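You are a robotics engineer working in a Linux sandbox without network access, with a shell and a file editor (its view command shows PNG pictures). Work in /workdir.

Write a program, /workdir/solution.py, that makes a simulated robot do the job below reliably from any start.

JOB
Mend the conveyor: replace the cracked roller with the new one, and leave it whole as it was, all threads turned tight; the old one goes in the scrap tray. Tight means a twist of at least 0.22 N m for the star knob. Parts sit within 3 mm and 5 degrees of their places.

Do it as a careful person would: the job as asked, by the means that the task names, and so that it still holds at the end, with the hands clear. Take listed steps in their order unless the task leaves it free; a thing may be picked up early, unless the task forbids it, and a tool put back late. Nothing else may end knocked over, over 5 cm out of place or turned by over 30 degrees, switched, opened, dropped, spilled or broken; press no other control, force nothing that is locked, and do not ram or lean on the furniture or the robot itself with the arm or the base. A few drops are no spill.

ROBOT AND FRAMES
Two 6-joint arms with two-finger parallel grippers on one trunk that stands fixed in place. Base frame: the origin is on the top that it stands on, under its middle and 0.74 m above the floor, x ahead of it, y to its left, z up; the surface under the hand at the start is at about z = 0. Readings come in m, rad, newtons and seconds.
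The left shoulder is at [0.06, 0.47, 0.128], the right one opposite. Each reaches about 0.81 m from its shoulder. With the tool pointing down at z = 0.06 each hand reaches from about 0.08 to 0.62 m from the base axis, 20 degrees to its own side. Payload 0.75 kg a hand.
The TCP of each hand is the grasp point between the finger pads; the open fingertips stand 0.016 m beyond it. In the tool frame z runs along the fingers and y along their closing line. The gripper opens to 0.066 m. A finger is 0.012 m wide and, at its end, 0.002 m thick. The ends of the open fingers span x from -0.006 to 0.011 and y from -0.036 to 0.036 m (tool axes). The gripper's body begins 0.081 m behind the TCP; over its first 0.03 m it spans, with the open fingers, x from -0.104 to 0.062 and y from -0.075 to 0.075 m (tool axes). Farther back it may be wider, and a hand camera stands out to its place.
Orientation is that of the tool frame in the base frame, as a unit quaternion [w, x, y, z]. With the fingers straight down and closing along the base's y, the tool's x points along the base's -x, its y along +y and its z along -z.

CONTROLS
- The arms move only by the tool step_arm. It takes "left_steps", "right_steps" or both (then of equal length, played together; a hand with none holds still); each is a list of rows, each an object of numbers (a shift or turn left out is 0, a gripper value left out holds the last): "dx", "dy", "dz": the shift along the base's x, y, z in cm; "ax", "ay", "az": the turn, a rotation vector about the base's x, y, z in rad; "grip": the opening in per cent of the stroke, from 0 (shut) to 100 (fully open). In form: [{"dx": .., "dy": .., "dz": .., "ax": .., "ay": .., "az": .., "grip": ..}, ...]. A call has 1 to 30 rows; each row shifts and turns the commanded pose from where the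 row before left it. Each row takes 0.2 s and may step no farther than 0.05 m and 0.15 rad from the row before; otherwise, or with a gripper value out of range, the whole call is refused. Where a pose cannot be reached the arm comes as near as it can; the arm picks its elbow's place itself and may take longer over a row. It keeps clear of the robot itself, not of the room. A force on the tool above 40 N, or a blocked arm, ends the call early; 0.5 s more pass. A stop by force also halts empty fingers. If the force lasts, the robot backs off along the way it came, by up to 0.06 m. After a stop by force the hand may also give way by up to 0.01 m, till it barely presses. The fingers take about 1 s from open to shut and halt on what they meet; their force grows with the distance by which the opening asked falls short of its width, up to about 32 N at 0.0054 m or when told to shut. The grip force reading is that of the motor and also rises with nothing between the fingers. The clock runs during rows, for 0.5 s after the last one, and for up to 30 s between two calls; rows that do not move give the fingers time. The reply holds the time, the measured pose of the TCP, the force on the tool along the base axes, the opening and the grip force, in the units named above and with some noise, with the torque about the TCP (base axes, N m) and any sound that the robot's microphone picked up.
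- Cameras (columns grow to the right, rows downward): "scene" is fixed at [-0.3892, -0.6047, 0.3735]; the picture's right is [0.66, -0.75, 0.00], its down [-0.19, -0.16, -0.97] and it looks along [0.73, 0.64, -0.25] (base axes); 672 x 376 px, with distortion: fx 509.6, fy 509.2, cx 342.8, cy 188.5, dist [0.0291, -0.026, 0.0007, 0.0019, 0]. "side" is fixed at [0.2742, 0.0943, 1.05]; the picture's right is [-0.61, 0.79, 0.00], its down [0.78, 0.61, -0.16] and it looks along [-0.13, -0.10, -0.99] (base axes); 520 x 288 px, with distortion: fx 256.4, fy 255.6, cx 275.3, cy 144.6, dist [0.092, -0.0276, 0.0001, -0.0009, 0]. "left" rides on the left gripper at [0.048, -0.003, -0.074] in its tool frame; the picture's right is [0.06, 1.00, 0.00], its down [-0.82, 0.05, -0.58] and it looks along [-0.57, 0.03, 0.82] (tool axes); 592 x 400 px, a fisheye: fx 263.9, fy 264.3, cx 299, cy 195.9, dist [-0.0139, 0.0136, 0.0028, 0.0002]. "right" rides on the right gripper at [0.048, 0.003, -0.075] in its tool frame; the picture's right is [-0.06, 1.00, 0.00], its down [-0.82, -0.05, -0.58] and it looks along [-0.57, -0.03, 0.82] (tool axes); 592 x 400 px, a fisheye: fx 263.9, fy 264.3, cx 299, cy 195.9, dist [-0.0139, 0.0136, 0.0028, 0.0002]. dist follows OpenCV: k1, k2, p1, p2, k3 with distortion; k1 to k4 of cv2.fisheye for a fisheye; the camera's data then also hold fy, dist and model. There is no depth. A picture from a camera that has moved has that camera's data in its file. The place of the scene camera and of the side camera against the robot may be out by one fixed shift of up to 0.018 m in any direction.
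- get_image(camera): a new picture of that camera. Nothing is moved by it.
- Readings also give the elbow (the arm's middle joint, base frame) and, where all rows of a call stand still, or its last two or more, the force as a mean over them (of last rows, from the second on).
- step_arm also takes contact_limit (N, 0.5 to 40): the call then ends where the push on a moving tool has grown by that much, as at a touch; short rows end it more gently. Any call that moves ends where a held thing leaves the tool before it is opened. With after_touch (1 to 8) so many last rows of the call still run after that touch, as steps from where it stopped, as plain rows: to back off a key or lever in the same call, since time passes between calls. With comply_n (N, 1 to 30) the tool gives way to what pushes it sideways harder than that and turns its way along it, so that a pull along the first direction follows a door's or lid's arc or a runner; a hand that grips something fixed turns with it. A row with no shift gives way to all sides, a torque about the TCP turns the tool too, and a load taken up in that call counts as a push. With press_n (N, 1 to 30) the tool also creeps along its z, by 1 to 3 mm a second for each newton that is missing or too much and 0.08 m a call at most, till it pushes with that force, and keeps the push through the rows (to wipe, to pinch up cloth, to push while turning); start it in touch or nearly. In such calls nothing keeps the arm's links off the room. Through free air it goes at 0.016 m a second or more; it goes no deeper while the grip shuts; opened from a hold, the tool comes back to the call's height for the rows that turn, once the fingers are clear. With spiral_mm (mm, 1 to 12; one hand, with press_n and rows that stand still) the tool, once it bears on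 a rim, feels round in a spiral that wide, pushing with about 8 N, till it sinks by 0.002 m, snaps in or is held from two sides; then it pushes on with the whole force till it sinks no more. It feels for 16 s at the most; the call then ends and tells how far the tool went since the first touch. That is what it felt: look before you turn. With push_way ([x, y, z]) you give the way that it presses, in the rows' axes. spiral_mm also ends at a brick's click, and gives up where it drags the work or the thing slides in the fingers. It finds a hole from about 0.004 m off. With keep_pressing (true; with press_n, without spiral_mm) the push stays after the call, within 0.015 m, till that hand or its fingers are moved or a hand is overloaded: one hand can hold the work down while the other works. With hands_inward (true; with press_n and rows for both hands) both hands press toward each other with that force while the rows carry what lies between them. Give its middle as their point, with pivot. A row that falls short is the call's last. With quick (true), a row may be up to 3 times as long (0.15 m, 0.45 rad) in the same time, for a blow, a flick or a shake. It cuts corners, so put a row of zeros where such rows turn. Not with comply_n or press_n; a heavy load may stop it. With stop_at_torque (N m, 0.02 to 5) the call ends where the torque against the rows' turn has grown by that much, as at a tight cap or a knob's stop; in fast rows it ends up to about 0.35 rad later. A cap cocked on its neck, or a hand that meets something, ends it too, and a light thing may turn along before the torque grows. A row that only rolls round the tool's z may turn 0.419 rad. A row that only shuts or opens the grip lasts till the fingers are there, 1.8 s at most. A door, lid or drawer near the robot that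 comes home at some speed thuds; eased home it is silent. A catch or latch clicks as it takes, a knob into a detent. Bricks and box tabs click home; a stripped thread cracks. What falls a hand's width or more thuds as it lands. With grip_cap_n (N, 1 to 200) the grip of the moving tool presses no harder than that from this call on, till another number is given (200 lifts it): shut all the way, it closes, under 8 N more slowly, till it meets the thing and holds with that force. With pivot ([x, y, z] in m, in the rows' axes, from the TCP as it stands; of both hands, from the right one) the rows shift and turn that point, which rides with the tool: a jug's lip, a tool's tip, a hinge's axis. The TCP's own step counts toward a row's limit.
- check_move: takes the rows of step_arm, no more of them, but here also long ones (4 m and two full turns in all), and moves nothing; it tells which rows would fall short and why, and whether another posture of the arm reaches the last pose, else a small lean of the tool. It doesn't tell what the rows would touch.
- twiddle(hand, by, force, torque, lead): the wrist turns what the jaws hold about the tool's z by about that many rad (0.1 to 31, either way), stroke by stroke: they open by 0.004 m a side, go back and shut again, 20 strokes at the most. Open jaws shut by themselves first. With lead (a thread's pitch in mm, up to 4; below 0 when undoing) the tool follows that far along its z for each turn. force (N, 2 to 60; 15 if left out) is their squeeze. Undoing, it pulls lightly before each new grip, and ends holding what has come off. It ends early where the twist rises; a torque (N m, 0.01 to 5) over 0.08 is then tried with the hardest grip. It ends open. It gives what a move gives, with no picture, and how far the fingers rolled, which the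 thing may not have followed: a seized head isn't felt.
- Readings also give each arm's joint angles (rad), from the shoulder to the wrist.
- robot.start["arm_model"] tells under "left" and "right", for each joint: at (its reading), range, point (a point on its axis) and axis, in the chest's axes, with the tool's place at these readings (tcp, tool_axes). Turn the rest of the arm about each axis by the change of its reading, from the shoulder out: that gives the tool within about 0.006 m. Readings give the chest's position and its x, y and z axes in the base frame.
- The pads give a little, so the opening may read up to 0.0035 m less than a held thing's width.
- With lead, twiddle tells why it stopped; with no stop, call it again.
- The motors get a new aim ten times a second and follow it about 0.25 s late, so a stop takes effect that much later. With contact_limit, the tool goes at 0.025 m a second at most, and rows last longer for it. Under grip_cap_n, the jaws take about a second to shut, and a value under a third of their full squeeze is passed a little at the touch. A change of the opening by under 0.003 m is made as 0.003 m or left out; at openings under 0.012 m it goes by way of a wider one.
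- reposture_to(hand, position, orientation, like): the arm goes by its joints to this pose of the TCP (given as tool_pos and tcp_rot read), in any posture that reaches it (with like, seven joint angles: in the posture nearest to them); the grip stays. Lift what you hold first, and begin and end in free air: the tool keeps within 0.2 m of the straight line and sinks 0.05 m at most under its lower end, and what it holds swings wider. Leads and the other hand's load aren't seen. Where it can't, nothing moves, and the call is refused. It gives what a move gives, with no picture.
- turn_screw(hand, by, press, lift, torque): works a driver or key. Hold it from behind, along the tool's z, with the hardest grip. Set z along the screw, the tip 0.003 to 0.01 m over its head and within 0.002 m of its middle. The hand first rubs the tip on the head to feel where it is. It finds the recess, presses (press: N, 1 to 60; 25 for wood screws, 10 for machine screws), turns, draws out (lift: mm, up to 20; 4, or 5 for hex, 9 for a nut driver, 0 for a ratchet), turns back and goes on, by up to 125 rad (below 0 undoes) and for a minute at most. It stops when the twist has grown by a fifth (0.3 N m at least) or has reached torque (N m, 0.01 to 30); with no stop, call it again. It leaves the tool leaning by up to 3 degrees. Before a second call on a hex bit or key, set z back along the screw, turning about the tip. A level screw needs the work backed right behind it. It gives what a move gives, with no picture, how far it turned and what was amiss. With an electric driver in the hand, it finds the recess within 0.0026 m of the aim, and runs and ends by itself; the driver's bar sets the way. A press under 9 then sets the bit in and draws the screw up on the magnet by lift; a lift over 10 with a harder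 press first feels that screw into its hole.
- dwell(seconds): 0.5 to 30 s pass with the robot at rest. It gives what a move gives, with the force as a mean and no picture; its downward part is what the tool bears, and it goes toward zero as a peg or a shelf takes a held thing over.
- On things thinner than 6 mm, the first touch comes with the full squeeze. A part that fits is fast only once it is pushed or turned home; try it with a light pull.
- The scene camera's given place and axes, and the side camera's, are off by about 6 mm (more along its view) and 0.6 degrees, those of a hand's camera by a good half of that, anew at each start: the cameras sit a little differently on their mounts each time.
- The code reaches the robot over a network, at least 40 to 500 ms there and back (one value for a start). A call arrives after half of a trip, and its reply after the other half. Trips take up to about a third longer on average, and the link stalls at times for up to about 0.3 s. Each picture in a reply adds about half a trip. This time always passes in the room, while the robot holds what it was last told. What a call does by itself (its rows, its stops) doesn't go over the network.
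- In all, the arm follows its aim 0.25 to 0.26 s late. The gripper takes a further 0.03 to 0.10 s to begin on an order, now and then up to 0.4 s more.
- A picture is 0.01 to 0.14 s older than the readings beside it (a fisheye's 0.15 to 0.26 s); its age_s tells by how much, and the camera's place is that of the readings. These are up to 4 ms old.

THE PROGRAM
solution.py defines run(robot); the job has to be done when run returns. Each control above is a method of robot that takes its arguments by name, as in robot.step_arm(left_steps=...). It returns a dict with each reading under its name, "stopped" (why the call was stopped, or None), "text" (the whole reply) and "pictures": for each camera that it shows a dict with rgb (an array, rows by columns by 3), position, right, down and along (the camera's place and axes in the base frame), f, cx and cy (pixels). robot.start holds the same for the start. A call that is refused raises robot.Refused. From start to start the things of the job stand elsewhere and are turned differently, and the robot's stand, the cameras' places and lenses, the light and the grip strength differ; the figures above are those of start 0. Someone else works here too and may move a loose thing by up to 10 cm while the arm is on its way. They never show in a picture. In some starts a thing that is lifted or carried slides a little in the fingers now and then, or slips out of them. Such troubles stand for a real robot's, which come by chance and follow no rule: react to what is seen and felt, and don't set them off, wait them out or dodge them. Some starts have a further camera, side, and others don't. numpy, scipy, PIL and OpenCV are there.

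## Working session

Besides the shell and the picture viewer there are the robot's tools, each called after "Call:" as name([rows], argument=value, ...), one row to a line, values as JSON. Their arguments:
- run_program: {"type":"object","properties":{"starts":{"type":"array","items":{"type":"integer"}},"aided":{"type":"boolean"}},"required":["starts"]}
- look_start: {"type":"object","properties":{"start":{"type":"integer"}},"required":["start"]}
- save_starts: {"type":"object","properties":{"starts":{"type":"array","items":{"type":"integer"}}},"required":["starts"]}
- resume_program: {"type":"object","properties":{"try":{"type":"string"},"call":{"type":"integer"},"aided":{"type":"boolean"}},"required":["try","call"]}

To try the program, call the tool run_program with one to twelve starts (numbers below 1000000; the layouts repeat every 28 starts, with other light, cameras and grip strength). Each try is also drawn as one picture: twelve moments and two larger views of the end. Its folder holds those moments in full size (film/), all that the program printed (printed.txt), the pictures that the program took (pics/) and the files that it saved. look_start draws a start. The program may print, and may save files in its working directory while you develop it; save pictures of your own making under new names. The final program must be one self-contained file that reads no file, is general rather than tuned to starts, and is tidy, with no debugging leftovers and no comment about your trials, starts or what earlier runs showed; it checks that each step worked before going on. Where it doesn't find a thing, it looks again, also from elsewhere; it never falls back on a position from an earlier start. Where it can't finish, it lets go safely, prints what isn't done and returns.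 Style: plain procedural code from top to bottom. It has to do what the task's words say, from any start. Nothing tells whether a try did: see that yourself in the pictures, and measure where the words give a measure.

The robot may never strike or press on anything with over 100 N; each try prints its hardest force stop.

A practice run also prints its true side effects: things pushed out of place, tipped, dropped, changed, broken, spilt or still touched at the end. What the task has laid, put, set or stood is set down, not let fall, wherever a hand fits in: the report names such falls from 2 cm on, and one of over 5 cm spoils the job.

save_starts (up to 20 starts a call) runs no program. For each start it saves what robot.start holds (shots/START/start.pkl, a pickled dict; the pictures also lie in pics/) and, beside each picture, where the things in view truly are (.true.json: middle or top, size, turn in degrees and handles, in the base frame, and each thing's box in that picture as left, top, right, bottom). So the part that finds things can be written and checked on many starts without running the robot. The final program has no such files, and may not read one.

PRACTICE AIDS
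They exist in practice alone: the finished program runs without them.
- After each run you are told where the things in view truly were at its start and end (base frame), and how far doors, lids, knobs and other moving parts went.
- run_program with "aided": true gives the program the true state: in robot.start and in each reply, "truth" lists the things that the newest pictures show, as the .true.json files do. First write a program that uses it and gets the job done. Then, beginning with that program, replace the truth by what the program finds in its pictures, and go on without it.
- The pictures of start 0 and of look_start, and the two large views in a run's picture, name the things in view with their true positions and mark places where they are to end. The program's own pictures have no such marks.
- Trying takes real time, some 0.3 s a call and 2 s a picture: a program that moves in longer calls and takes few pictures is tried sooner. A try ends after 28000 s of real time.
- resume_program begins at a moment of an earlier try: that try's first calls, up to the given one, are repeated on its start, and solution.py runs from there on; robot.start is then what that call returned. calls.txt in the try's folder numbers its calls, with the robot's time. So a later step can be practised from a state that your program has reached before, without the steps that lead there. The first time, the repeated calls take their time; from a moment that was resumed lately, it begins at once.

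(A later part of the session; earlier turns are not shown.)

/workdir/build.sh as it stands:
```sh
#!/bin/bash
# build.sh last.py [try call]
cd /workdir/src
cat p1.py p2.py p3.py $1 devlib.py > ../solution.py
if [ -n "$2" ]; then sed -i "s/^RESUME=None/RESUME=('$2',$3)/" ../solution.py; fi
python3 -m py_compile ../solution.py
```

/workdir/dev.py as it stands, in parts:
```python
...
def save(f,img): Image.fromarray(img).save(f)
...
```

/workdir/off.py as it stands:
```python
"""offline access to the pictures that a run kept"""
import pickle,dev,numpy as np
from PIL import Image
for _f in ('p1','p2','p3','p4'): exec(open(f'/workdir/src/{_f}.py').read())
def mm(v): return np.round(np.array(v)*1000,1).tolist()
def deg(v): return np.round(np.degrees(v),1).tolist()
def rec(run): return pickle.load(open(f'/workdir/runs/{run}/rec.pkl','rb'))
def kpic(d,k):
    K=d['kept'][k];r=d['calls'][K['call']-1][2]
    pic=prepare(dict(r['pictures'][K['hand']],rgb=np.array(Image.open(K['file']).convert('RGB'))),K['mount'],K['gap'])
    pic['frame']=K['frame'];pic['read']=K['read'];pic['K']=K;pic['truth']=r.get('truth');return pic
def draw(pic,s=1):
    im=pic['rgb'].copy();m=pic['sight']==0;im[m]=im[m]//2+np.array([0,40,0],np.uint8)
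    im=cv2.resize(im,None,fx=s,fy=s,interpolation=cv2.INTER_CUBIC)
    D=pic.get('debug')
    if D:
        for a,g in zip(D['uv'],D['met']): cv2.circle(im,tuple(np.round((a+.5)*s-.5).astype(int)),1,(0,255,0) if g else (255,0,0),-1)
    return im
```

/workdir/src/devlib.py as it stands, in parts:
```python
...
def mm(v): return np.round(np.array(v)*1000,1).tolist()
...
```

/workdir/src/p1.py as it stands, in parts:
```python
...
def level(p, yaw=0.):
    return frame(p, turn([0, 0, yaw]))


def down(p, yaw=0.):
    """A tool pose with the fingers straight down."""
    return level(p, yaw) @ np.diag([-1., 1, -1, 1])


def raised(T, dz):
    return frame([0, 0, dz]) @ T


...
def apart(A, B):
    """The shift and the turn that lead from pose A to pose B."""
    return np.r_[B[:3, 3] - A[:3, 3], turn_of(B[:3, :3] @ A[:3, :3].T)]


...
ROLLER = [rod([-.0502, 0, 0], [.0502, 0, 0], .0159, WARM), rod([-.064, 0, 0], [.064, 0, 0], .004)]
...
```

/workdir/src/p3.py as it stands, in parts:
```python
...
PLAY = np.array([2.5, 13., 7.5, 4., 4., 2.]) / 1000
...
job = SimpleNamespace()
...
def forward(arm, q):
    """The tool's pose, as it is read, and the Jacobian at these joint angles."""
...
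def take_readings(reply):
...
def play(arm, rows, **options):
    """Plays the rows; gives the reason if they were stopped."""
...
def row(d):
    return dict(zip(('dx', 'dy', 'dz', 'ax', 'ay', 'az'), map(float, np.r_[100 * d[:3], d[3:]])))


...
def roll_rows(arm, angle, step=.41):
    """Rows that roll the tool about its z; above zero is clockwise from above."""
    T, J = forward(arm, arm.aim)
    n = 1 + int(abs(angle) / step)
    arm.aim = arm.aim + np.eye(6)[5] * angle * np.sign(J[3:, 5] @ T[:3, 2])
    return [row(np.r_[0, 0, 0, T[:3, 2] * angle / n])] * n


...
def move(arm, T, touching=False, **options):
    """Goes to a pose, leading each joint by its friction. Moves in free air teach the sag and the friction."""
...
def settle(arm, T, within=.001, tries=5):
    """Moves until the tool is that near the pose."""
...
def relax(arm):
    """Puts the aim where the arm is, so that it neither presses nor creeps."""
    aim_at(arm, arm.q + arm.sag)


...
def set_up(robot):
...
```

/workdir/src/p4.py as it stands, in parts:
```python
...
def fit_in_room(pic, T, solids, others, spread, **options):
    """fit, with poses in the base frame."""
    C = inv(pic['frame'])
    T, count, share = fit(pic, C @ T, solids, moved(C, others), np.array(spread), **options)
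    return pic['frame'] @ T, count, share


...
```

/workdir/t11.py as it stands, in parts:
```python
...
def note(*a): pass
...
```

```bash
cd /workdir && echo == 13; cut -c1-160 runs/017_start13/o.txt | grep -v 'choose' | tail -n 62; echo == 18;  cut -c1-160 runs/017_start18/o.txt | grep -v 'travel\|choose\|settle' | tail -n 60
```

```text
== 13
18 30.0 travel right room 38.1 [[168.1, -200.1, 289.3], [213.0, -18.4, 146.0]]
21 34.5 locate right 463 0.94 [3.3, 1.3, -0.7] [0.4, 1.4, -0.9] at [-69.3, -1.3, 141.2]
25 40.6   settle [1.0, -0.6, 1.1] [0.2, 0.3, 0.2] 2
29 45.6   settle [-1.8, 0.3, -1.3] [0.1, 0.4, 0.2] 2
31 50.1 turned -5.6 rise 0.9 [-0.1, 0.4, 46.3] gap 30.4 twist -0.04 [ 0.8  3.1 -0.4]
33 55.0   settle [0.9, -0.4, -0.7] [-0.1, 0.2, -0.1] 1
35 59.5 turned -5.59 rise 1.8 [0.1, 0.2, 46.8] gap 30.9 twist -0.06 [ 0.1 -1.5  1.6]
38 65.4   settle [0.9, 0.2, -0.1] [-0.3, -0.1, -0.1] 2
40 69.9 turned -5.59 rise 2.7 [-1.2, 0.4, 48.0] gap 30.4 twist -0.04 [1.7 3.3 0.8]
42 74.7   settle [-0.5, -0.8, -1.0] [0.1, 0.1, -0.1] 1
44 79.0 turned -5.59 rise 3.6 [0.7, 0.0, 49.5] gap 30.4 twist -0.05 [-1.  -1.2  1.3]
46 83.8   settle [0.3, -0.1, 0.2] [0.0, -0.1, 0.1] 1
48 88.0 turned -5.59 rise 4.4 [-0.9, 1.2, 51.0] gap 30.3 twist -0.03 [ 1.1  2.  -1.2]
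50 92.8   settle [0.2, 0.0, -0.2] [-0.1, -0.1, 0.2] 1
52 97.5 turned -5.59 rise 5.3 [0.1, -0.7, 49.9] gap 30.3 twist -0.02 [-1.8 -2.2  6.5]
54 102.6   settle [0.5, -0.2, 0.5] [0.1, 0.1, -0.1] 1
56 107.1 turned -5.6 rise 6.2 [-0.2, 0.8, 57.0] gap 30.4 twist -0.03 [ 1.   3.1 -0.2]
57 108.1 pull 6.0 [ 0.2  0.7 -2.8]
58 109.4 travel right room 29.4 [[211.7, -16.3, 150.0], [12.0, -148.0, 150.0]]
62 115.4 held near knob 44 0.94 [1.9, 0.7, -0.8] [0.0, 0.5, -58.9]
63 119.2   settle [1.2, 1.8, 0.1] [0.1, -1.1, -0.4] 1
64 120.3   lower 8.9 [-1.7, -0.8, 9.0] [ 1.2 -3.1  0.4]
65 121.5   lower 4.9 [-1.3, -1.1, 5.1] [0.  0.9 1.6]
66 122.5   lower 0.9 [-1.3, -1.8, 2.0] [-0.7 -0.1  8.4]
67 123.4   lower -3.1 [-1.3, -0.2, 1.8] [ 0.1 -4.2 12.9]
67 123.4 laid near knob 1.8
70 127.1 ===== take_off far knob right
71 128.2 travel right room 28.3 [[10.1, -146.1, 95.5], [357.0, -19.6, 146.0]]
74 132.2 locate right 378 0.86 [4.2, 0.6, -0.3] [0.7, 1.4, -0.7] at [72.8, 0.8, 143.6]
78 138.7   settle [-0.1, -0.4, -0.2] [0.1, 0.2, 0.1] 2
79 141.0   settle [0.7, 0.1, 0.4] [-0.1, 0.3, 0.2] 0
81 145.3 turned -5.59 rise 0.9 [-0.3, -0.6, 44.6] gap 30.3 twist -0.02 [0.1 0.8 8.5]
82 149.0 STOP stopped in row 13 (right hand): the arm was blocked (hand on something outside); the commanded pose is now the measured one
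85 152.3   settle [-0.6, 0.6, -0.3] [-0.4, -0.0, 0.1] 2
87 156.0 turned -3.7 rise 1.5 [0.4, 2.3, 46.5] gap 30.3 twist -0.07 [ 5.8  9.  10.3]
88 160.3 STOP stopped in row 14 (right hand): the arm was blocked (hand on something outside); the commanded pose is now the measured one
91 163.8   settle [0.1, -0.3, -0.4] [-0.1, 0.0, 0.1] 2
93 167.5 turned -3.7 rise 2.1 [-0.0, 2.4, 47.9] gap 30.3 twist -0.02 [ 8.7 11.9 -0.3]
97 174.9   settle [1.3, -1.8, -11.4] [0.1, 0.2, 15.4] 2
97 174.9 TROUBLE the fingers do not get round the far knob
99 176.7 ===== take_off far knob right
100 177.6 travel right room 19.6 [[356.0, -17.8, 118.9], [357.0, -19.6, 146.0]]
103 185.0 locate right 379 0.87 [3.5, 0.6, -0.5] [0.7, 1.4, -0.7] at [71.0, -2.4, 124.0]
107 191.1   settle [1.7, 2.0, 15.9] [-1.1, 0.8, -0.3] 2
111 195.9   settle [1.7, 1.3, 11.5] [0.4, -0.3, -0.0] 2
111 195.9 TROUBLE the fingers do not get round the far knob
113 198.4 ===== take_off far knob right
114 199.3 travel right room 22.8 [[354.5, -23.3, 129.7], [357.0, -19.6, 146.0]]
117 206.3 locate right 425 0.87 [3.5, 0.4, 1.4] [0.8, 1.4, -0.7] at [69.3, -1.4, 137.5]
121 212.4   settle [0.9, 3.2, 6.0] [-0.1, 0.2, -0.0] 2
125 217.2   settle [0.5, 1.0, 2.2] [0.1, -0.3, 0.0] 2
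127 221.7 turned -5.59 rise 3.0 [-1.6, 0.1, 47.1] gap 30.9 twist -0.0 [1.1 3.6 1.7]
130 227.6   settle [0.7, -0.9, -0.2] [-0.3, 0.1, -0.1] 2
132 232.1 turned -5.58 rise 3.8 [-0.3, 2.3, 48.7] gap 30.3 twist -0.06 [1.  2.2 9.3]
136 239.8   settle [-9.4, 17.3, 11.3] [2.8, -1.3, -0.7] 2
136 239.8 TROUBLE the fingers do not get round the far knob
138 241.8 STOP stopped in row 3 (right hand): the force on the tool passed its limit at 42 N (the readings are from after the stop); the commanded pose is now t
138 241.8 ===== take_off far knob right
139 243.5 travel right room 18.2 [[374.7, -38.2, 135.0], [357.0, -19.6, 146.0]]
140 245.2 STOP stopped in row 3 (right hand): the force on the tool passed its limit at 48 N (the readings are from after the stop); the commanded pose is now t
140 245.2 TROUBLE the right hand was stopped on its way
142 247.4 STOP stopped in row 5 (right hand): the force on the tool passed its limit at 42 N (the readings are from after the stop); the commanded pose is now t
== 18
416 607.6 ===== put_in near guide right
419 610.9 look near guide 1.0 [-1.9, 1.0, -0.3] [-0.1, -0.2, -0.5] -0.3
422 613.7 near near guide 1.0 [-0.5, 0.1, 0.4] [-0.3, -0.1, 0.2]
425 618.1 grasped near guide 3.2 33.8
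429 622.9 locate right 225 0.95 [2.2, -4.0, -0.4] [-2.4, 1.3, -1.4] at [-53.6, -2.2, 117.1]
429 622.9 held near guide 73 0.99 [0.2, -0.2, -0.2] [-0.2, 0.6, 0.0]
432 625.6 locate right 180 0.88 [3.0, -4.7, 0.5] [-2.2, 1.5, -1.4] at [-56.2, 0.3, 99.1]
432 625.6 held near guide 73 0.99 [0.0, -0.0, 0.0] [0.0, 0.1, 0.0]
438 632.5   lower 17.0 [-0.1, 0.2, 17.2] [ 0.1  0.3 -0.2]
439 633.5   lower 13.0 [0.4, 0.0, 13.6] [ 0.5 -0.9  3.3]
440 634.4   lower 9.0 [0.7, -0.8, 12.0] [ 0.4 -2.9 10.1]
440 634.4 home near guide 12.0 [0.7, -0.9, 12.0]
442 636.0 locate right 187 0.91 [3.1, -4.8, 0.2] [-2.2, 1.8, -1.2] at [-56.5, 0.0, 97.8]
442 636.0 held near guide 73 0.99 [0.0, 0.1, -0.2] [-0.2, 0.1, -0.1]
448 642.6   lower 17.3 [-0.5, -0.8, 17.9] [0.3 0.2 0.1]
449 643.6   lower 13.3 [-0.2, -0.4, 13.8] [-1.3 -0.5  2.4]
450 644.6   lower 9.3 [0.4, -1.0, 12.4] [-0.4 -3.3  9.6]
450 644.6 home near guide 12.4 [0.4, -1.0, 12.4]
453 647.4 locate right 186 0.9 [3.5, -4.5, 1.1] [-2.1, 2.0, -1.3] at [-56.0, -0.1, 100.7]
453 647.4 held near guide 73 0.99 [0.0, -0.0, 0.0] [0.0, 0.0, 0.0]
459 653.9   lower 16.8 [-0.0, -0.4, 16.8] [0.8 0.7 0.3]
460 654.8   lower 12.8 [-0.7, -0.2, 13.8] [ 0.4 -0.6  5.7]
461 655.8   lower 8.8 [-0.4, -0.5, 13.0] [-0.7 -1.9 13.5]
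461 655.8 home near guide 13.0 [1.1, -0.5, 13.0]
464 658.4 locate right 191 0.89 [3.3, -4.6, 1.2] [-2.1, 2.1, -1.2] at [-58.8, -0.1, 99.5]
464 658.4 held near guide 69 0.93 [-0.0, 0.0, -0.0] [-0.0, -0.1, 0.0]
469 664.0   lower 16.8 [-0.1, -0.5, 15.9] [-1.2 -3.  -1.5]
470 665.0   lower 12.8 [0.3, -0.2, 14.6] [-0.5  0.3  0.8]
471 666.0   lower 8.8 [0.7, -0.2, 14.1] [ 0.  -3.3  9.4]
471 666.0 home near guide 14.1 [-0.8, -0.2, 14.1]
475 669.6 locate right 181 0.9 [3.7, -4.9, 0.9] [-2.2, 2.1, -1.2] at [-56.3, 1.6, 98.4]
475 669.6 held near guide 73 0.99 [0.0, -0.0, 0.0] [0.0, 0.1, -0.0]
481 676.5   lower 16.6 [0.5, -0.3, 15.7] [-0.1  0.4  0.6]
482 677.5   lower 12.6 [0.6, -0.1, 14.9] [-0.4 -2.8  4.1]
483 678.5   lower 8.6 [0.9, 0.5, 14.6] [-1.3 -3.1  9.5]
483 678.5 home near guide 14.6 [0.9, 2.5, 14.5]
486 681.0 locate right 173 0.91 [3.9, -4.7, 1.0] [-2.4, 1.9, -1.1] at [-57.5, -0.8, 99.1]
486 681.0 held near guide 71 0.96 [-0.0, 0.0, -0.1] [-0.1, -0.0, 0.0]
488 683.9   lower 16.8 [0.7, -0.3, 15.8] [-0.3  0.5  0.8]
489 684.9   lower 12.8 [-0.9, 0.6, 14.2] [ 1.   1.3 -0.3]
490 686.3   lower 8.8 [-0.2, 0.3, 8.5] [ 0.3 -0.5  1.1]
491 687.3   lower 4.8 [0.2, 0.6, 4.1] [-0.8 -0.5  1.9]
492 688.3   lower 0.8 [0.1, 0.7, 1.2] [-0.1  0.3  2.6]
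493 689.3   lower -3.2 [0.1, 0.6, -0.1] [-0.6 -2.4 11.9]
493 689.3 home near guide -0.1 [0.0, -1.3, -0.2]
498 694.4 locate right 148 0.93 [3.7, -5.5, 2.0] [-2.2, 1.7, -1.3] at [-55.5, -2.7, 127.5]
498 694.4 check near guide 1.0 [-0.6, 3.2, -1.8] [-0.1, 0.4, -0.3]
498 694.4 TROUBLE the near guide does not sit right
500 697.5 ===== put_in near guide right
503 700.1 locate FAILED 29 0.88
503 700.1 locate FAILED 28 0.78
503 700.1 TROUBLE the conveyor is not seen where it should be
505 703.5 ===== put_in near guide right
508 705.7 locate FAILED 27 0.73
508 705.7 locate FAILED 27 0.73
508 705.7 TROUBLE the conveyor is not seen where it should be
510 709.0 ===== put_in near guide right
513 711.2 locate FAILED 28 0.78
513 711.2 locate FAILED 28 0.74
513 711.2 TROUBLE the conveyor is not seen where it should be
```

```bash
cd /workdir && cut -c1-160 runs/017_start7/o.txt | grep -n 'put_in new' | head -1;  cut -c1-160 runs/017_start7/o.txt | awk '/put_in new/{f=1} f' | head -24; grep -h 'TROUBLE\|STOP' runs/017_start7/o.txt | cut -c1-140
```

```text
132:193 373.5 ===== put_in new roller right
193 373.5 ===== put_in new roller right
193 373.5 travel left room 22.5 [[272.3, 391.3, 77.4], [250.0, 380.0, 240.0]]
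196 380.0 choose 3 of 42 room 6.7 stretch 428.7 lean [0.0, 0.0]
196 380.0 travel right room 50.9 [[249.1, -379.8, 235.1], [252.7, -108.7, 107.7]]
199 384.1 look new roller 0.39 [-0.4, 2.4, 0.1] [-0.0, -0.0, -0.3] 15.8
199 384.1 spot new roller 0.87 0.39 [252.3, -106.3, 15.9] 168.9
199 384.1 spot new roller 0.44 0.15 [288.6, -113.0, 16.0] 169.7
199 384.1 spot new roller 0.37 0.05 [211.3, -97.8, 15.7] 173.2
200 386.1 travel right room 52.2 [[252.7, -109.0, 109.1], [232.6, -203.4, 323.3]]
206 393.1 spot new roller 0.96 0.65 [250.7, -100.7, 15.0] 168.6
206 393.1 choose 3 of 42 room 6.0 stretch 434.5 lean [0.0, 0.0]
206 393.1 travel right room 46.0 [[165.1, -200.6, 297.1], [250.7, -100.7, 107.0]]
209 398.1 look new roller 0.38 [2.2, -1.0, -0.0] [-0.0, -0.0, 0.1] 15.0
209 398.1 spot new roller 0.89 0.41 [252.2, -105.4, 16.0] 169.2
209 398.1 spot new roller 0.44 0.03 [210.4, -96.7, 15.5] 172.6
209 398.1 spot new roller 0.39 0.17 [288.7, -112.1, 15.9] 169.9
210 400.1 travel right room 45.8 [[250.6, -102.2, 106.1], [232.6, -203.4, 323.3]]
216 407.5 spot new roller 0.94 0.74 [250.7, -100.2, 14.0] 168.4
216 407.5 choose 3 of 42 room 5.0 stretch 434.7 lean [0.0, 0.0]
216 407.5 travel right room 44.8 [[166.7, -201.8, 298.0], [250.7, -100.2, 106.0]]
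218 411.3 look new roller 0.4 [1.7, -1.8, 0.0] [0.0, 0.0, 0.3] 14.0
218 411.3 spot new roller 0.88 0.41 [251.7, -105.4, 16.0] 169.1
218 411.3 spot new roller 0.42 0.15 [288.6, -112.3, 16.0] 169.6
218 411.3 spot new roller 0.4 0.3 [210.3, -97.2, 16.2] 168.5
245 448.9 TROUBLE the new roller is not seen clearly
303 530.3 TROUBLE the new roller is not seen clearly
361 611.3 TROUBLE the new roller is not seen clearly
419 692.7 TROUBLE the new roller is not seen clearly
```

```bash
cd /workdir && cat >> off.py <<'E'
def at_call(d,c): return kpic(d,[i for i,K in enumerate(d['kept']) if K['call']==c][0])
E
python3 - <<'E'
exec(open('/workdir/off.py').read())
ims=[]
d=rec('017_start7');ims.append(draw(at_call(d,199)))
d=rec('017_start18')
for c in(422,432,498,503): ims.append(draw(at_call(d,c)))
d=rec('017_start0');ims.append(draw(at_call(d,417)))
Image.fromarray(np.vstack([np.hstack(ims[i:i+3]) for i in(0,3)])).save('v/a.png')
E
```

```text
(no output)
```

View /workdir/v/a.png

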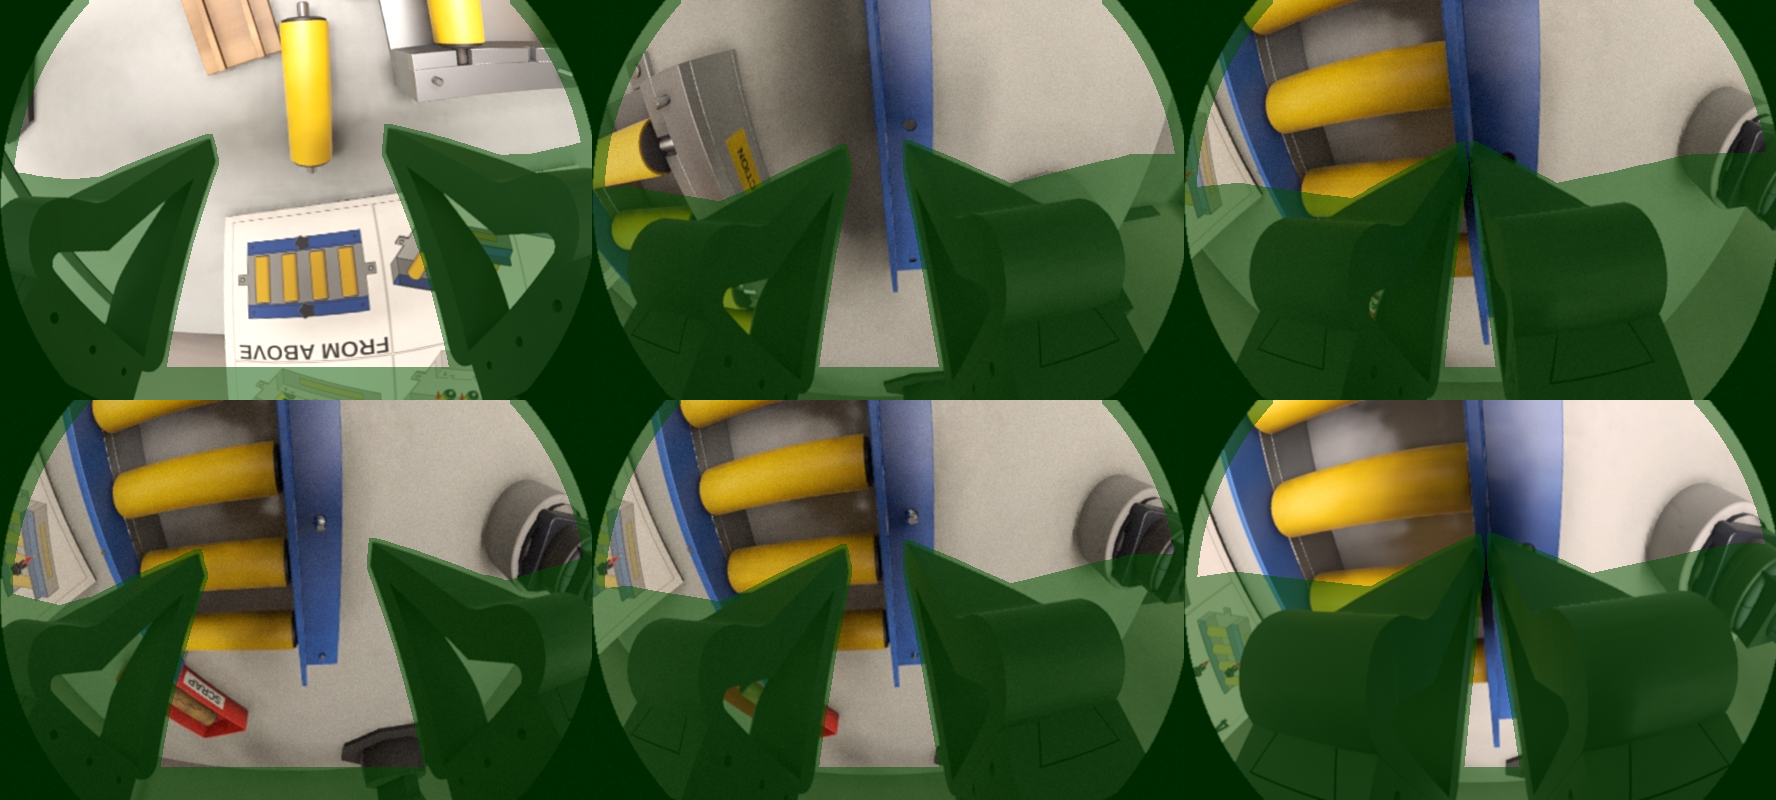

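```bash
cd /workdir && python3 - <<'E'
exec(open('/workdir/off.py').read())
d=rec('017_start18')
print([float('%.0e'%abs(K['frame'][:3,:3].T@K['frame'][:3,:3]-np.eye(3)).max()) for K in d['kept']][::3])
d=rec('017_start7');p=at_call(d,199)
T,c,s=fit_in_room(p,level([.2523,-.1063,.016],np.radians(168.9)),ROLLER,[],[.006,.006,.004,.02,.02,.1]);print(c,s)
D=p['debug'];print(np.round(D['r'],1));print(p['rgb'][90,275:340:2])
Image.fromarray(draw(p,5)[:900,1100:2000]).save('v/a.png')
E
```

```text
[2e-15, 3e-15, 1e-14, 1e-13, 1e-12, 1e-14, 4e-12, 1e-11, 9e-11, 8e-10, 2e-08, 2e-07, 6e-07, 5e-06, 5e-05, 0.001, 0.04]
38 0.3877551020408163
[ 0.7  1.   2.2  1.7  1.4  0.9  0.8  0.7  1.   1.5  0.9  1.7  0.5  2.1
  1.4  3.7 -1.3 -3.5 -0.1 -1.   0.2  2.  -0.2  0.1  0.4 -0.1  0.1  0.9
  2.2  2.1  0.7 -0.2  0.9  0.4  0.4 -4.4 -4.4 -4.4 -4.4 -4.4 -4.4 -4.3
 -4.4 -4.4 -4.3  1.8  1.4  2.6  2.1  1.7  1.8  1.6  1.3  0.8  0.4  0.8
  0.5  2.1  3.5 -3.1 -4.4 -4.4 -3.7 -2.8 -1.7  3.3  0.6 -1.7 -0.2  0.6
  0.8  0.8  0.6  0.5  0.4  0.3  0.1  0.1 -0.  -0.1 -0.2 -0.2 -0.2 -0.2
 -0.1 -0.1 -0.2 -0.2 -0.2 -0.1  0.   0.   0.1  0.1  0.3  0.2  0.2  0.3]
[[199 191 180]
 [197 189 178]
 [193 185 174]
 [192 183 174]
 [196 182 159]
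 [238 204 120]
 [252 209  62]
 [255 216  45]
 [254 221  43]
 [255 225  47]
 [255 227  55]
 [255 231  66]
 [254 232  76]
 [255 232  84]
 [254 232  86]
 [255 232  86]
 [255 230  81]
 [255 228  72]
 [255 226  61]
 [254 222  47]
 [255 219  39]
 [255 216  35]
 [255 211  32]
 [255 206  33]
 [252 202  35]
 [245 195  39]
 [223 174  42]
 [203 161  73]
 [173 151 117]
 [149 141 131]
 [156 150 139]
 [166 158 148]
 [175 166 156]]
```

View /workdir/v/a.png

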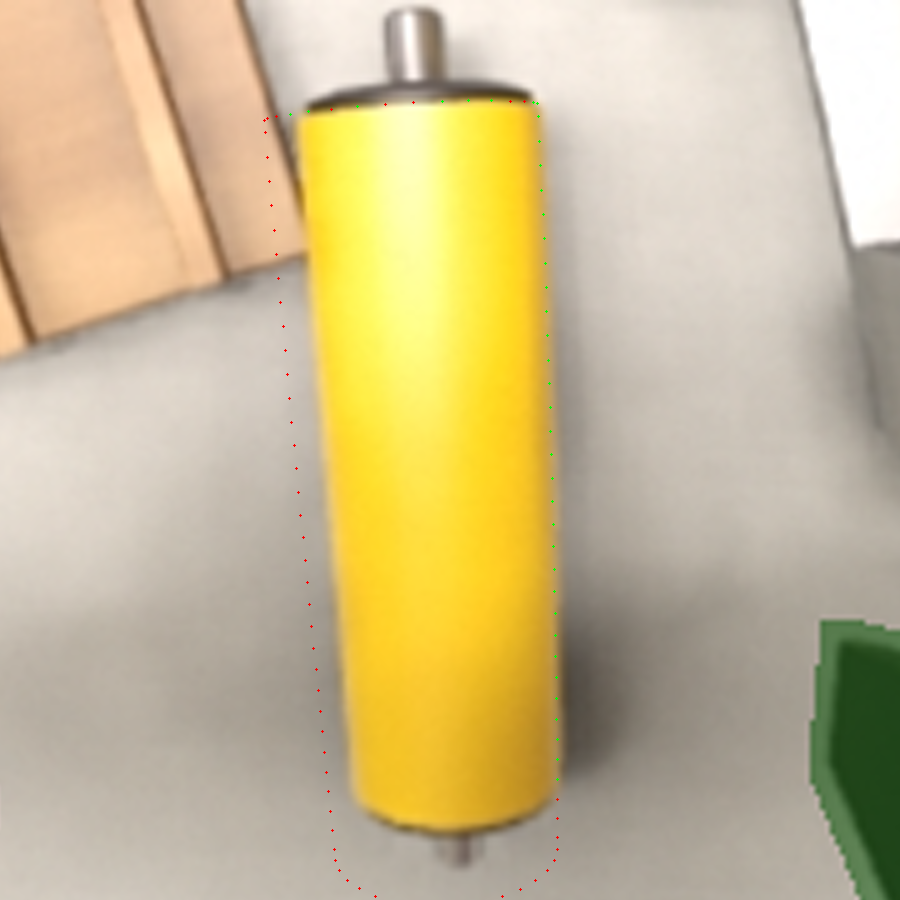

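```bash
cd /workdir && python3 - <<'E'
import pickle,numpy as np
D=pickle.load(open('track.pkl','rb'))
for x in D['017_start7','right']:
    if x['n'] and x['k']<225: print(x['k'],x['n'],np.round(x['q'],2),'aim-q',np.round((x['aim']-x['q'])*1e3).astype(int))
E
grep 'error\|mount' runs/017_start7/o.txt
cat > src/x2.py <<'E'

def sync(arm):
    q=np.insert(arm.q,2,0.)
    T=forward(arm,arm.q+arm.sag)[0]
    x,y,z,w=Rotation.from_matrix(T[:3,:3]).as_quat()
    before=arm.q;t=job.reply['time']
    r=job.robot.reposture_to(hand=arm.name,position=T[:3,3].tolist(),orientation=[w,x,y,z],like=q.tolist())
    take_readings(r);arm.aim=before+arm.sag
    note('sync',round(r['time']-t,1),np.round((arm.q-before)*1e3,1),r['text'].split('\n')[-2:])
def show(arm,s): note(s,'aim-q',np.round((arm.aim-arm.q)*1e3).astype(int),'sag',np.round(arm.sag*1e3).astype(int),'play',np.round(arm.play*1e3).astype(int),mm(arm.read[:3,3]),round(arm.q[5],2),arm.force)
def run(robot):
    set_up(robot)
    L,R=job.arms['left'],job.arms['right']
    sync(R);sync(L)
    move(L,down([.25,.38,.24]))
    for p in ([.35,-.02,.17],[.16,-.02,.17],[.05,-.2,.1]):
        T=down(p,0)
        move(R,raised(T,.05));show(R,'above')
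        settle(R,T);show(R,'settled')
        relax(R);show(R,'relaxed')
        for a in (2.8,0,-2.8,0,2.8,-2.8,2.8,0):
            T0,J=forward(R,R.aim);sg=np.sign(J[3:,5]@T0[:3,2])
            play(R,roll_rows(R,(a-R.aim[5])*sg));show(R,'rolled')
        # decaying swing
        for rep in range(2):
            base=R.aim.copy();rows=[];A=forward(R,base)[0]
            for k,s in enumerate([2,-1.7,1.45,-1.2,1,-.8,.6,0]):
                B=forward(R,base+s*PLAY*(1 if rep else -1))[0];rows+=[row(apart(A,B)),row(np.zeros(6))];A=B
            play(R,rows);show(R,'swung')
        robot.dwell(seconds=5);play(R,[row(np.zeros(6))]);show(R,'dwelt')
        sync(R);show(R,'synced')
        move(R,raised(T,.06))
E
./build.sh x2.py
```

```text
1 7 [ 0.44 -0.5   1.99 -0.    1.64  0.44] aim-q [ 6 -5 11  5 -5  9]
10 1 [ 0.44 -0.5   2.   -0.    1.65  0.43] aim-q [ 4 -2  7  5 -7  9]
11 7 [ 1.18 -0.17  1.49 -0.29  1.72  1.12] aim-q [-7 -5 -4 10  0 -6]
12 2 [ 1.17 -0.19  1.49 -0.28  1.72  1.11] aim-q [-10 -23  12  16 -10  -9]
14 5 [ 1.   -0.11  1.46  0.13  1.87  1.04] aim-q [-12  -1  11  18  -2  -9]
16 5 [ 0.88 -0.04  1.51  0.51  2.03  1.03] aim-q [-6 -2 18 15 -3 -8]
18 7 [ 0.48 -0.51  1.94 -0.03  1.68  0.44] aim-q [  2  -9  16   5 -11   6]
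19 2 [ 0.48 -0.49  1.95 -0.03  1.68  0.46] aim-q [ 6  9  8 10 -4  3]
196 1 [ 0.49 -0.48  1.96 -0.03  1.67  0.46] aim-q [ 2  5  2  8 -2  0]
197 10 [ 1.11  0.23  1.63 -0.04  1.3   1.29] aim-q [-5  3 -8 14 -9 -6]
198 2 [ 1.1   0.23  1.62 -0.03  1.31  1.28] aim-q [ -8 -22  -3  16  -7 -11]
200 1 [ 1.1   0.23  1.62 -0.03  1.31  1.28] aim-q [ -8 -20  -2  16  -7 -11]
201 8 [ 1.19 -0.17  1.4  -0.32  1.78  1.07] aim-q [  1 -21   7  10 -11   0]
203 5 [ 1.02 -0.08  1.37  0.1   1.94  1.03] aim-q [-5 -1 13 20 -4  2]
205 5 [ 0.92 -0.02  1.41  0.49  2.09  1.08] aim-q [-9 -3 26 16 -4 -8]
207 8 [ 1.12  0.24  1.62 -0.04  1.31  1.3 ] aim-q [ -5   9   0  14 -12  -9]
208 2 [ 1.11  0.25  1.6  -0.03  1.31  1.3 ] aim-q [ -9   5  -7  21 -11 -17]
210 1 [ 1.11  0.25  1.6  -0.03  1.31  1.3 ] aim-q [ -8   5  -6  20 -12 -17]
211 9 [ 1.19 -0.17  1.42 -0.31  1.77  1.07] aim-q [ -5 -15  -9  11   2  -5]
213 5 [ 1.03 -0.07  1.37  0.1   1.95  1.03] aim-q [-13  -3  10  17  -6  -8]
215 5 [ 0.91 -0.02  1.41  0.5   2.09  1.07] aim-q [-6 -2 23 13 -7 -9]
217 8 [ 1.12  0.25  1.61 -0.04  1.31  1.31] aim-q [ -5   4   4  12 -10  -9]
219 1 [ 1.12  0.25  1.61 -0.04  1.3   1.31] aim-q [-5  4  2 12 -8 -9]
220 9 [ 1.19 -0.17  1.41 -0.31  1.78  1.07] aim-q [ -4 -19   1   7  -7  -3]
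222 5 [ 1.02 -0.07  1.37  0.1   1.94  1.03] aim-q [-8 -6 20 19 -8 -4]
224 5 [ 0.91 -0.01  1.41  0.5   2.09  1.08] aim-q [ -6  -9  32  14 -13  -8]
0 0.0 mount left [48.9, -6.2, -71.2] 0.9827586206896551
0 0.0 mount right [43.0, 3.4, -72.7] 0.8620689655172413
17 23.9 error left [0.0, 2.4, 3.4] [-1.4, 0.6, -0.2] [180.8, 83.7, 0.0] -0.5
17 23.9 error right [-0.0, -2.4, -15.9] [1.5, 1.4, -1.3] [180.8, 83.7, 0.0] -0.5
```

Call:
run_program(starts=[0,13,9], aided=true)

```text
start 0: the program ran to its end; ended at 136 s after 65 calls; force stops 0; side effects: none; picture: runs/018_start0/film.png
truly, at the start (base frame, m): yellow roller middle [0.23, 0.07, 0.046], turned -90.0 degrees; yellow roller middle [0.23, 0.01, 0.046], turned -90.0 degrees; new roller middle [0.205, -0.339, 0.016], turned -60.0 degrees; yellow roller middle [0.23, -0.11, 0.046], turned -90.0 degrees; side guide middle [0.3, -0.02, 0.063], turned -90.0 degrees; side guide middle [0.16, -0.02, 0.063], turned 90.0 degrees; star knob middle [0.302, -0.021, 0.075], turned -90.0 degrees; star knob middle [0.158, -0.021, 0.075], turned -90.0 degrees; cracked roller middle [0.23, -0.05, 0.046], turned -90.0 degrees; scrap top [0.36, 0.293, 0.004], turned -60.0 degrees; scrap tray middle [0.36, 0.293, 0.018], turned -60.0 degrees; leaflet middle [0.523, -0.06, 0.133], turned -90.0 degrees
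truly, at the end (base frame, m): yellow roller middle [0.23, 0.07, 0.046], turned -90.0 degrees; yellow roller middle [0.23, 0.01, 0.046], turned -90.0 degrees; new roller middle [0.205, -0.339, 0.016], turned -60.0 degrees; yellow roller middle [0.23, -0.11, 0.046], turned -90.0 degrees; side guide middle [0.3, -0.02, 0.063], turned -90.0 degrees; side guide middle [0.16, -0.02, 0.063], turned 90.0 degrees; star knob middle [0.302, -0.021, 0.075], turned -90.0 degrees; star knob middle [0.158, -0.021, 0.075], turned -90.0 degrees; cracked roller middle [0.23, -0.05, 0.046], turned -90.0 degrees; scrap top [0.36, 0.293, 0.004], turned -60.0 degrees; scrap tray middle [0.36, 0.293, 0.018], turned -60.0 degrees
real 252 cpu 1 pics 0

start 13: the program ran to its end; ended at 131 s after 60 calls; force stops 0; side effects: none; picture: runs/018_start13/film.png
truly, at the start (base frame, m): yellow roller middle [0.28, 0.07, 0.046], turned -90.0 degrees; yellow roller middle [0.28, 0.01, 0.046], turned -90.0 degrees; new roller middle [0.299, -0.187, 0.016], turned 75.0 degrees; yellow roller middle [0.28, -0.11, 0.046], turned -90.0 degrees; side guide middle [0.35, -0.02, 0.063], turned -90.0 degrees; side guide middle [0.21, -0.02, 0.063], turned 90.0 degrees; star knob middle [0.352, -0.021, 0.075], turned -90.0 degrees; star knob middle [0.208, -0.021, 0.075], turned -90.0 degrees; cracked roller middle [0.28, -0.05, 0.046], turned -90.0 degrees; scrap top [0.364, 0.227, 0.004], turned -95.0 degrees; scrap tray middle [0.364, 0.227, 0.018], turned -95.0 degrees; leaflet middle [0.564, 0.004, 0.133], turned -95.0 degrees
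truly, at the end (base frame, m): yellow roller middle [0.28, 0.07, 0.046], turned -90.0 degrees; yellow roller middle [0.28, 0.01, 0.046], turned -90.0 degrees; new roller middle [0.299, -0.187, 0.016], turned 75.0 degrees; yellow roller middle [0.28, -0.11, 0.046], turned -90.0 degrees; side guide middle [0.35, -0.02, 0.063], turned -90.0 degrees; side guide middle [0.21, -0.02, 0.063], turned 90.0 degrees; star knob middle [0.352, -0.021, 0.075], turned -90.0 degrees; star knob middle [0.208, -0.021, 0.075], turned -90.0 degrees; cracked roller middle [0.28, -0.05, 0.046], turned -90.0 degrees; scrap top [0.364, 0.227, 0.004], turned -95.0 degrees; scrap tray middle [0.364, 0.227, 0.018], turned -95.0 degrees
real 233 cpu 1 pics 0

start 9: the program ran to its end; ended at 132 s after 61 calls; force stops 0; side effects: none; picture: runs/018_start9/film.png
truly, at the start (base frame, m): yellow roller middle [0.33, 0.02, 0.046], turned -90.0 degrees; yellow roller middle [0.33, -0.04, 0.046], turned -90.0 degrees; new roller middle [0.351, -0.376, 0.016], turned -135.0 degrees; yellow roller middle [0.33, -0.16, 0.046], turned -90.0 degrees; side guide middle [0.4, -0.07, 0.063], turned -90.0 degrees; side guide middle [0.26, -0.07, 0.063], turned 90.0 degrees; star knob middle [0.402, -0.071, 0.075], turned -90.0 degrees; star knob middle [0.258, -0.071, 0.075], turned -90.0 degrees; cracked roller middle [0.33, -0.1, 0.046], turned -90.0 degrees; scrap top [0.28, 0.232, 0.004], turned -86.0 degrees; scrap tray middle [0.28, 0.232, 0.018], turned -86.0 degrees; leaflet middle [0.607, -0.16, 0.133], turned -84.0 degrees
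truly, at the end (base frame, m): yellow roller middle [0.33, 0.02, 0.046], turned -90.0 degrees; yellow roller middle [0.33, -0.04, 0.046], turned -90.0 degrees; new roller middle [0.351, -0.376, 0.016], turned -135.0 degrees; yellow roller middle [0.33, -0.16, 0.046], turned -90.0 degrees; side guide middle [0.4, -0.07, 0.063], turned -90.0 degrees; side guide middle [0.26, -0.07, 0.063], turned 90.0 degrees; star knob middle [0.402, -0.071, 0.075], turned -90.0 degrees; star knob middle [0.258, -0.071, 0.075], turned -90.0 degrees; cracked roller middle [0.33, -0.1, 0.046], turned -90.0 degrees; scrap top [0.28, 0.232, 0.004], turned -86.0 degrees; scrap tray middle [0.28, 0.232, 0.018], turned -86.0 degrees
real 238 cpu 1 pics 0
```

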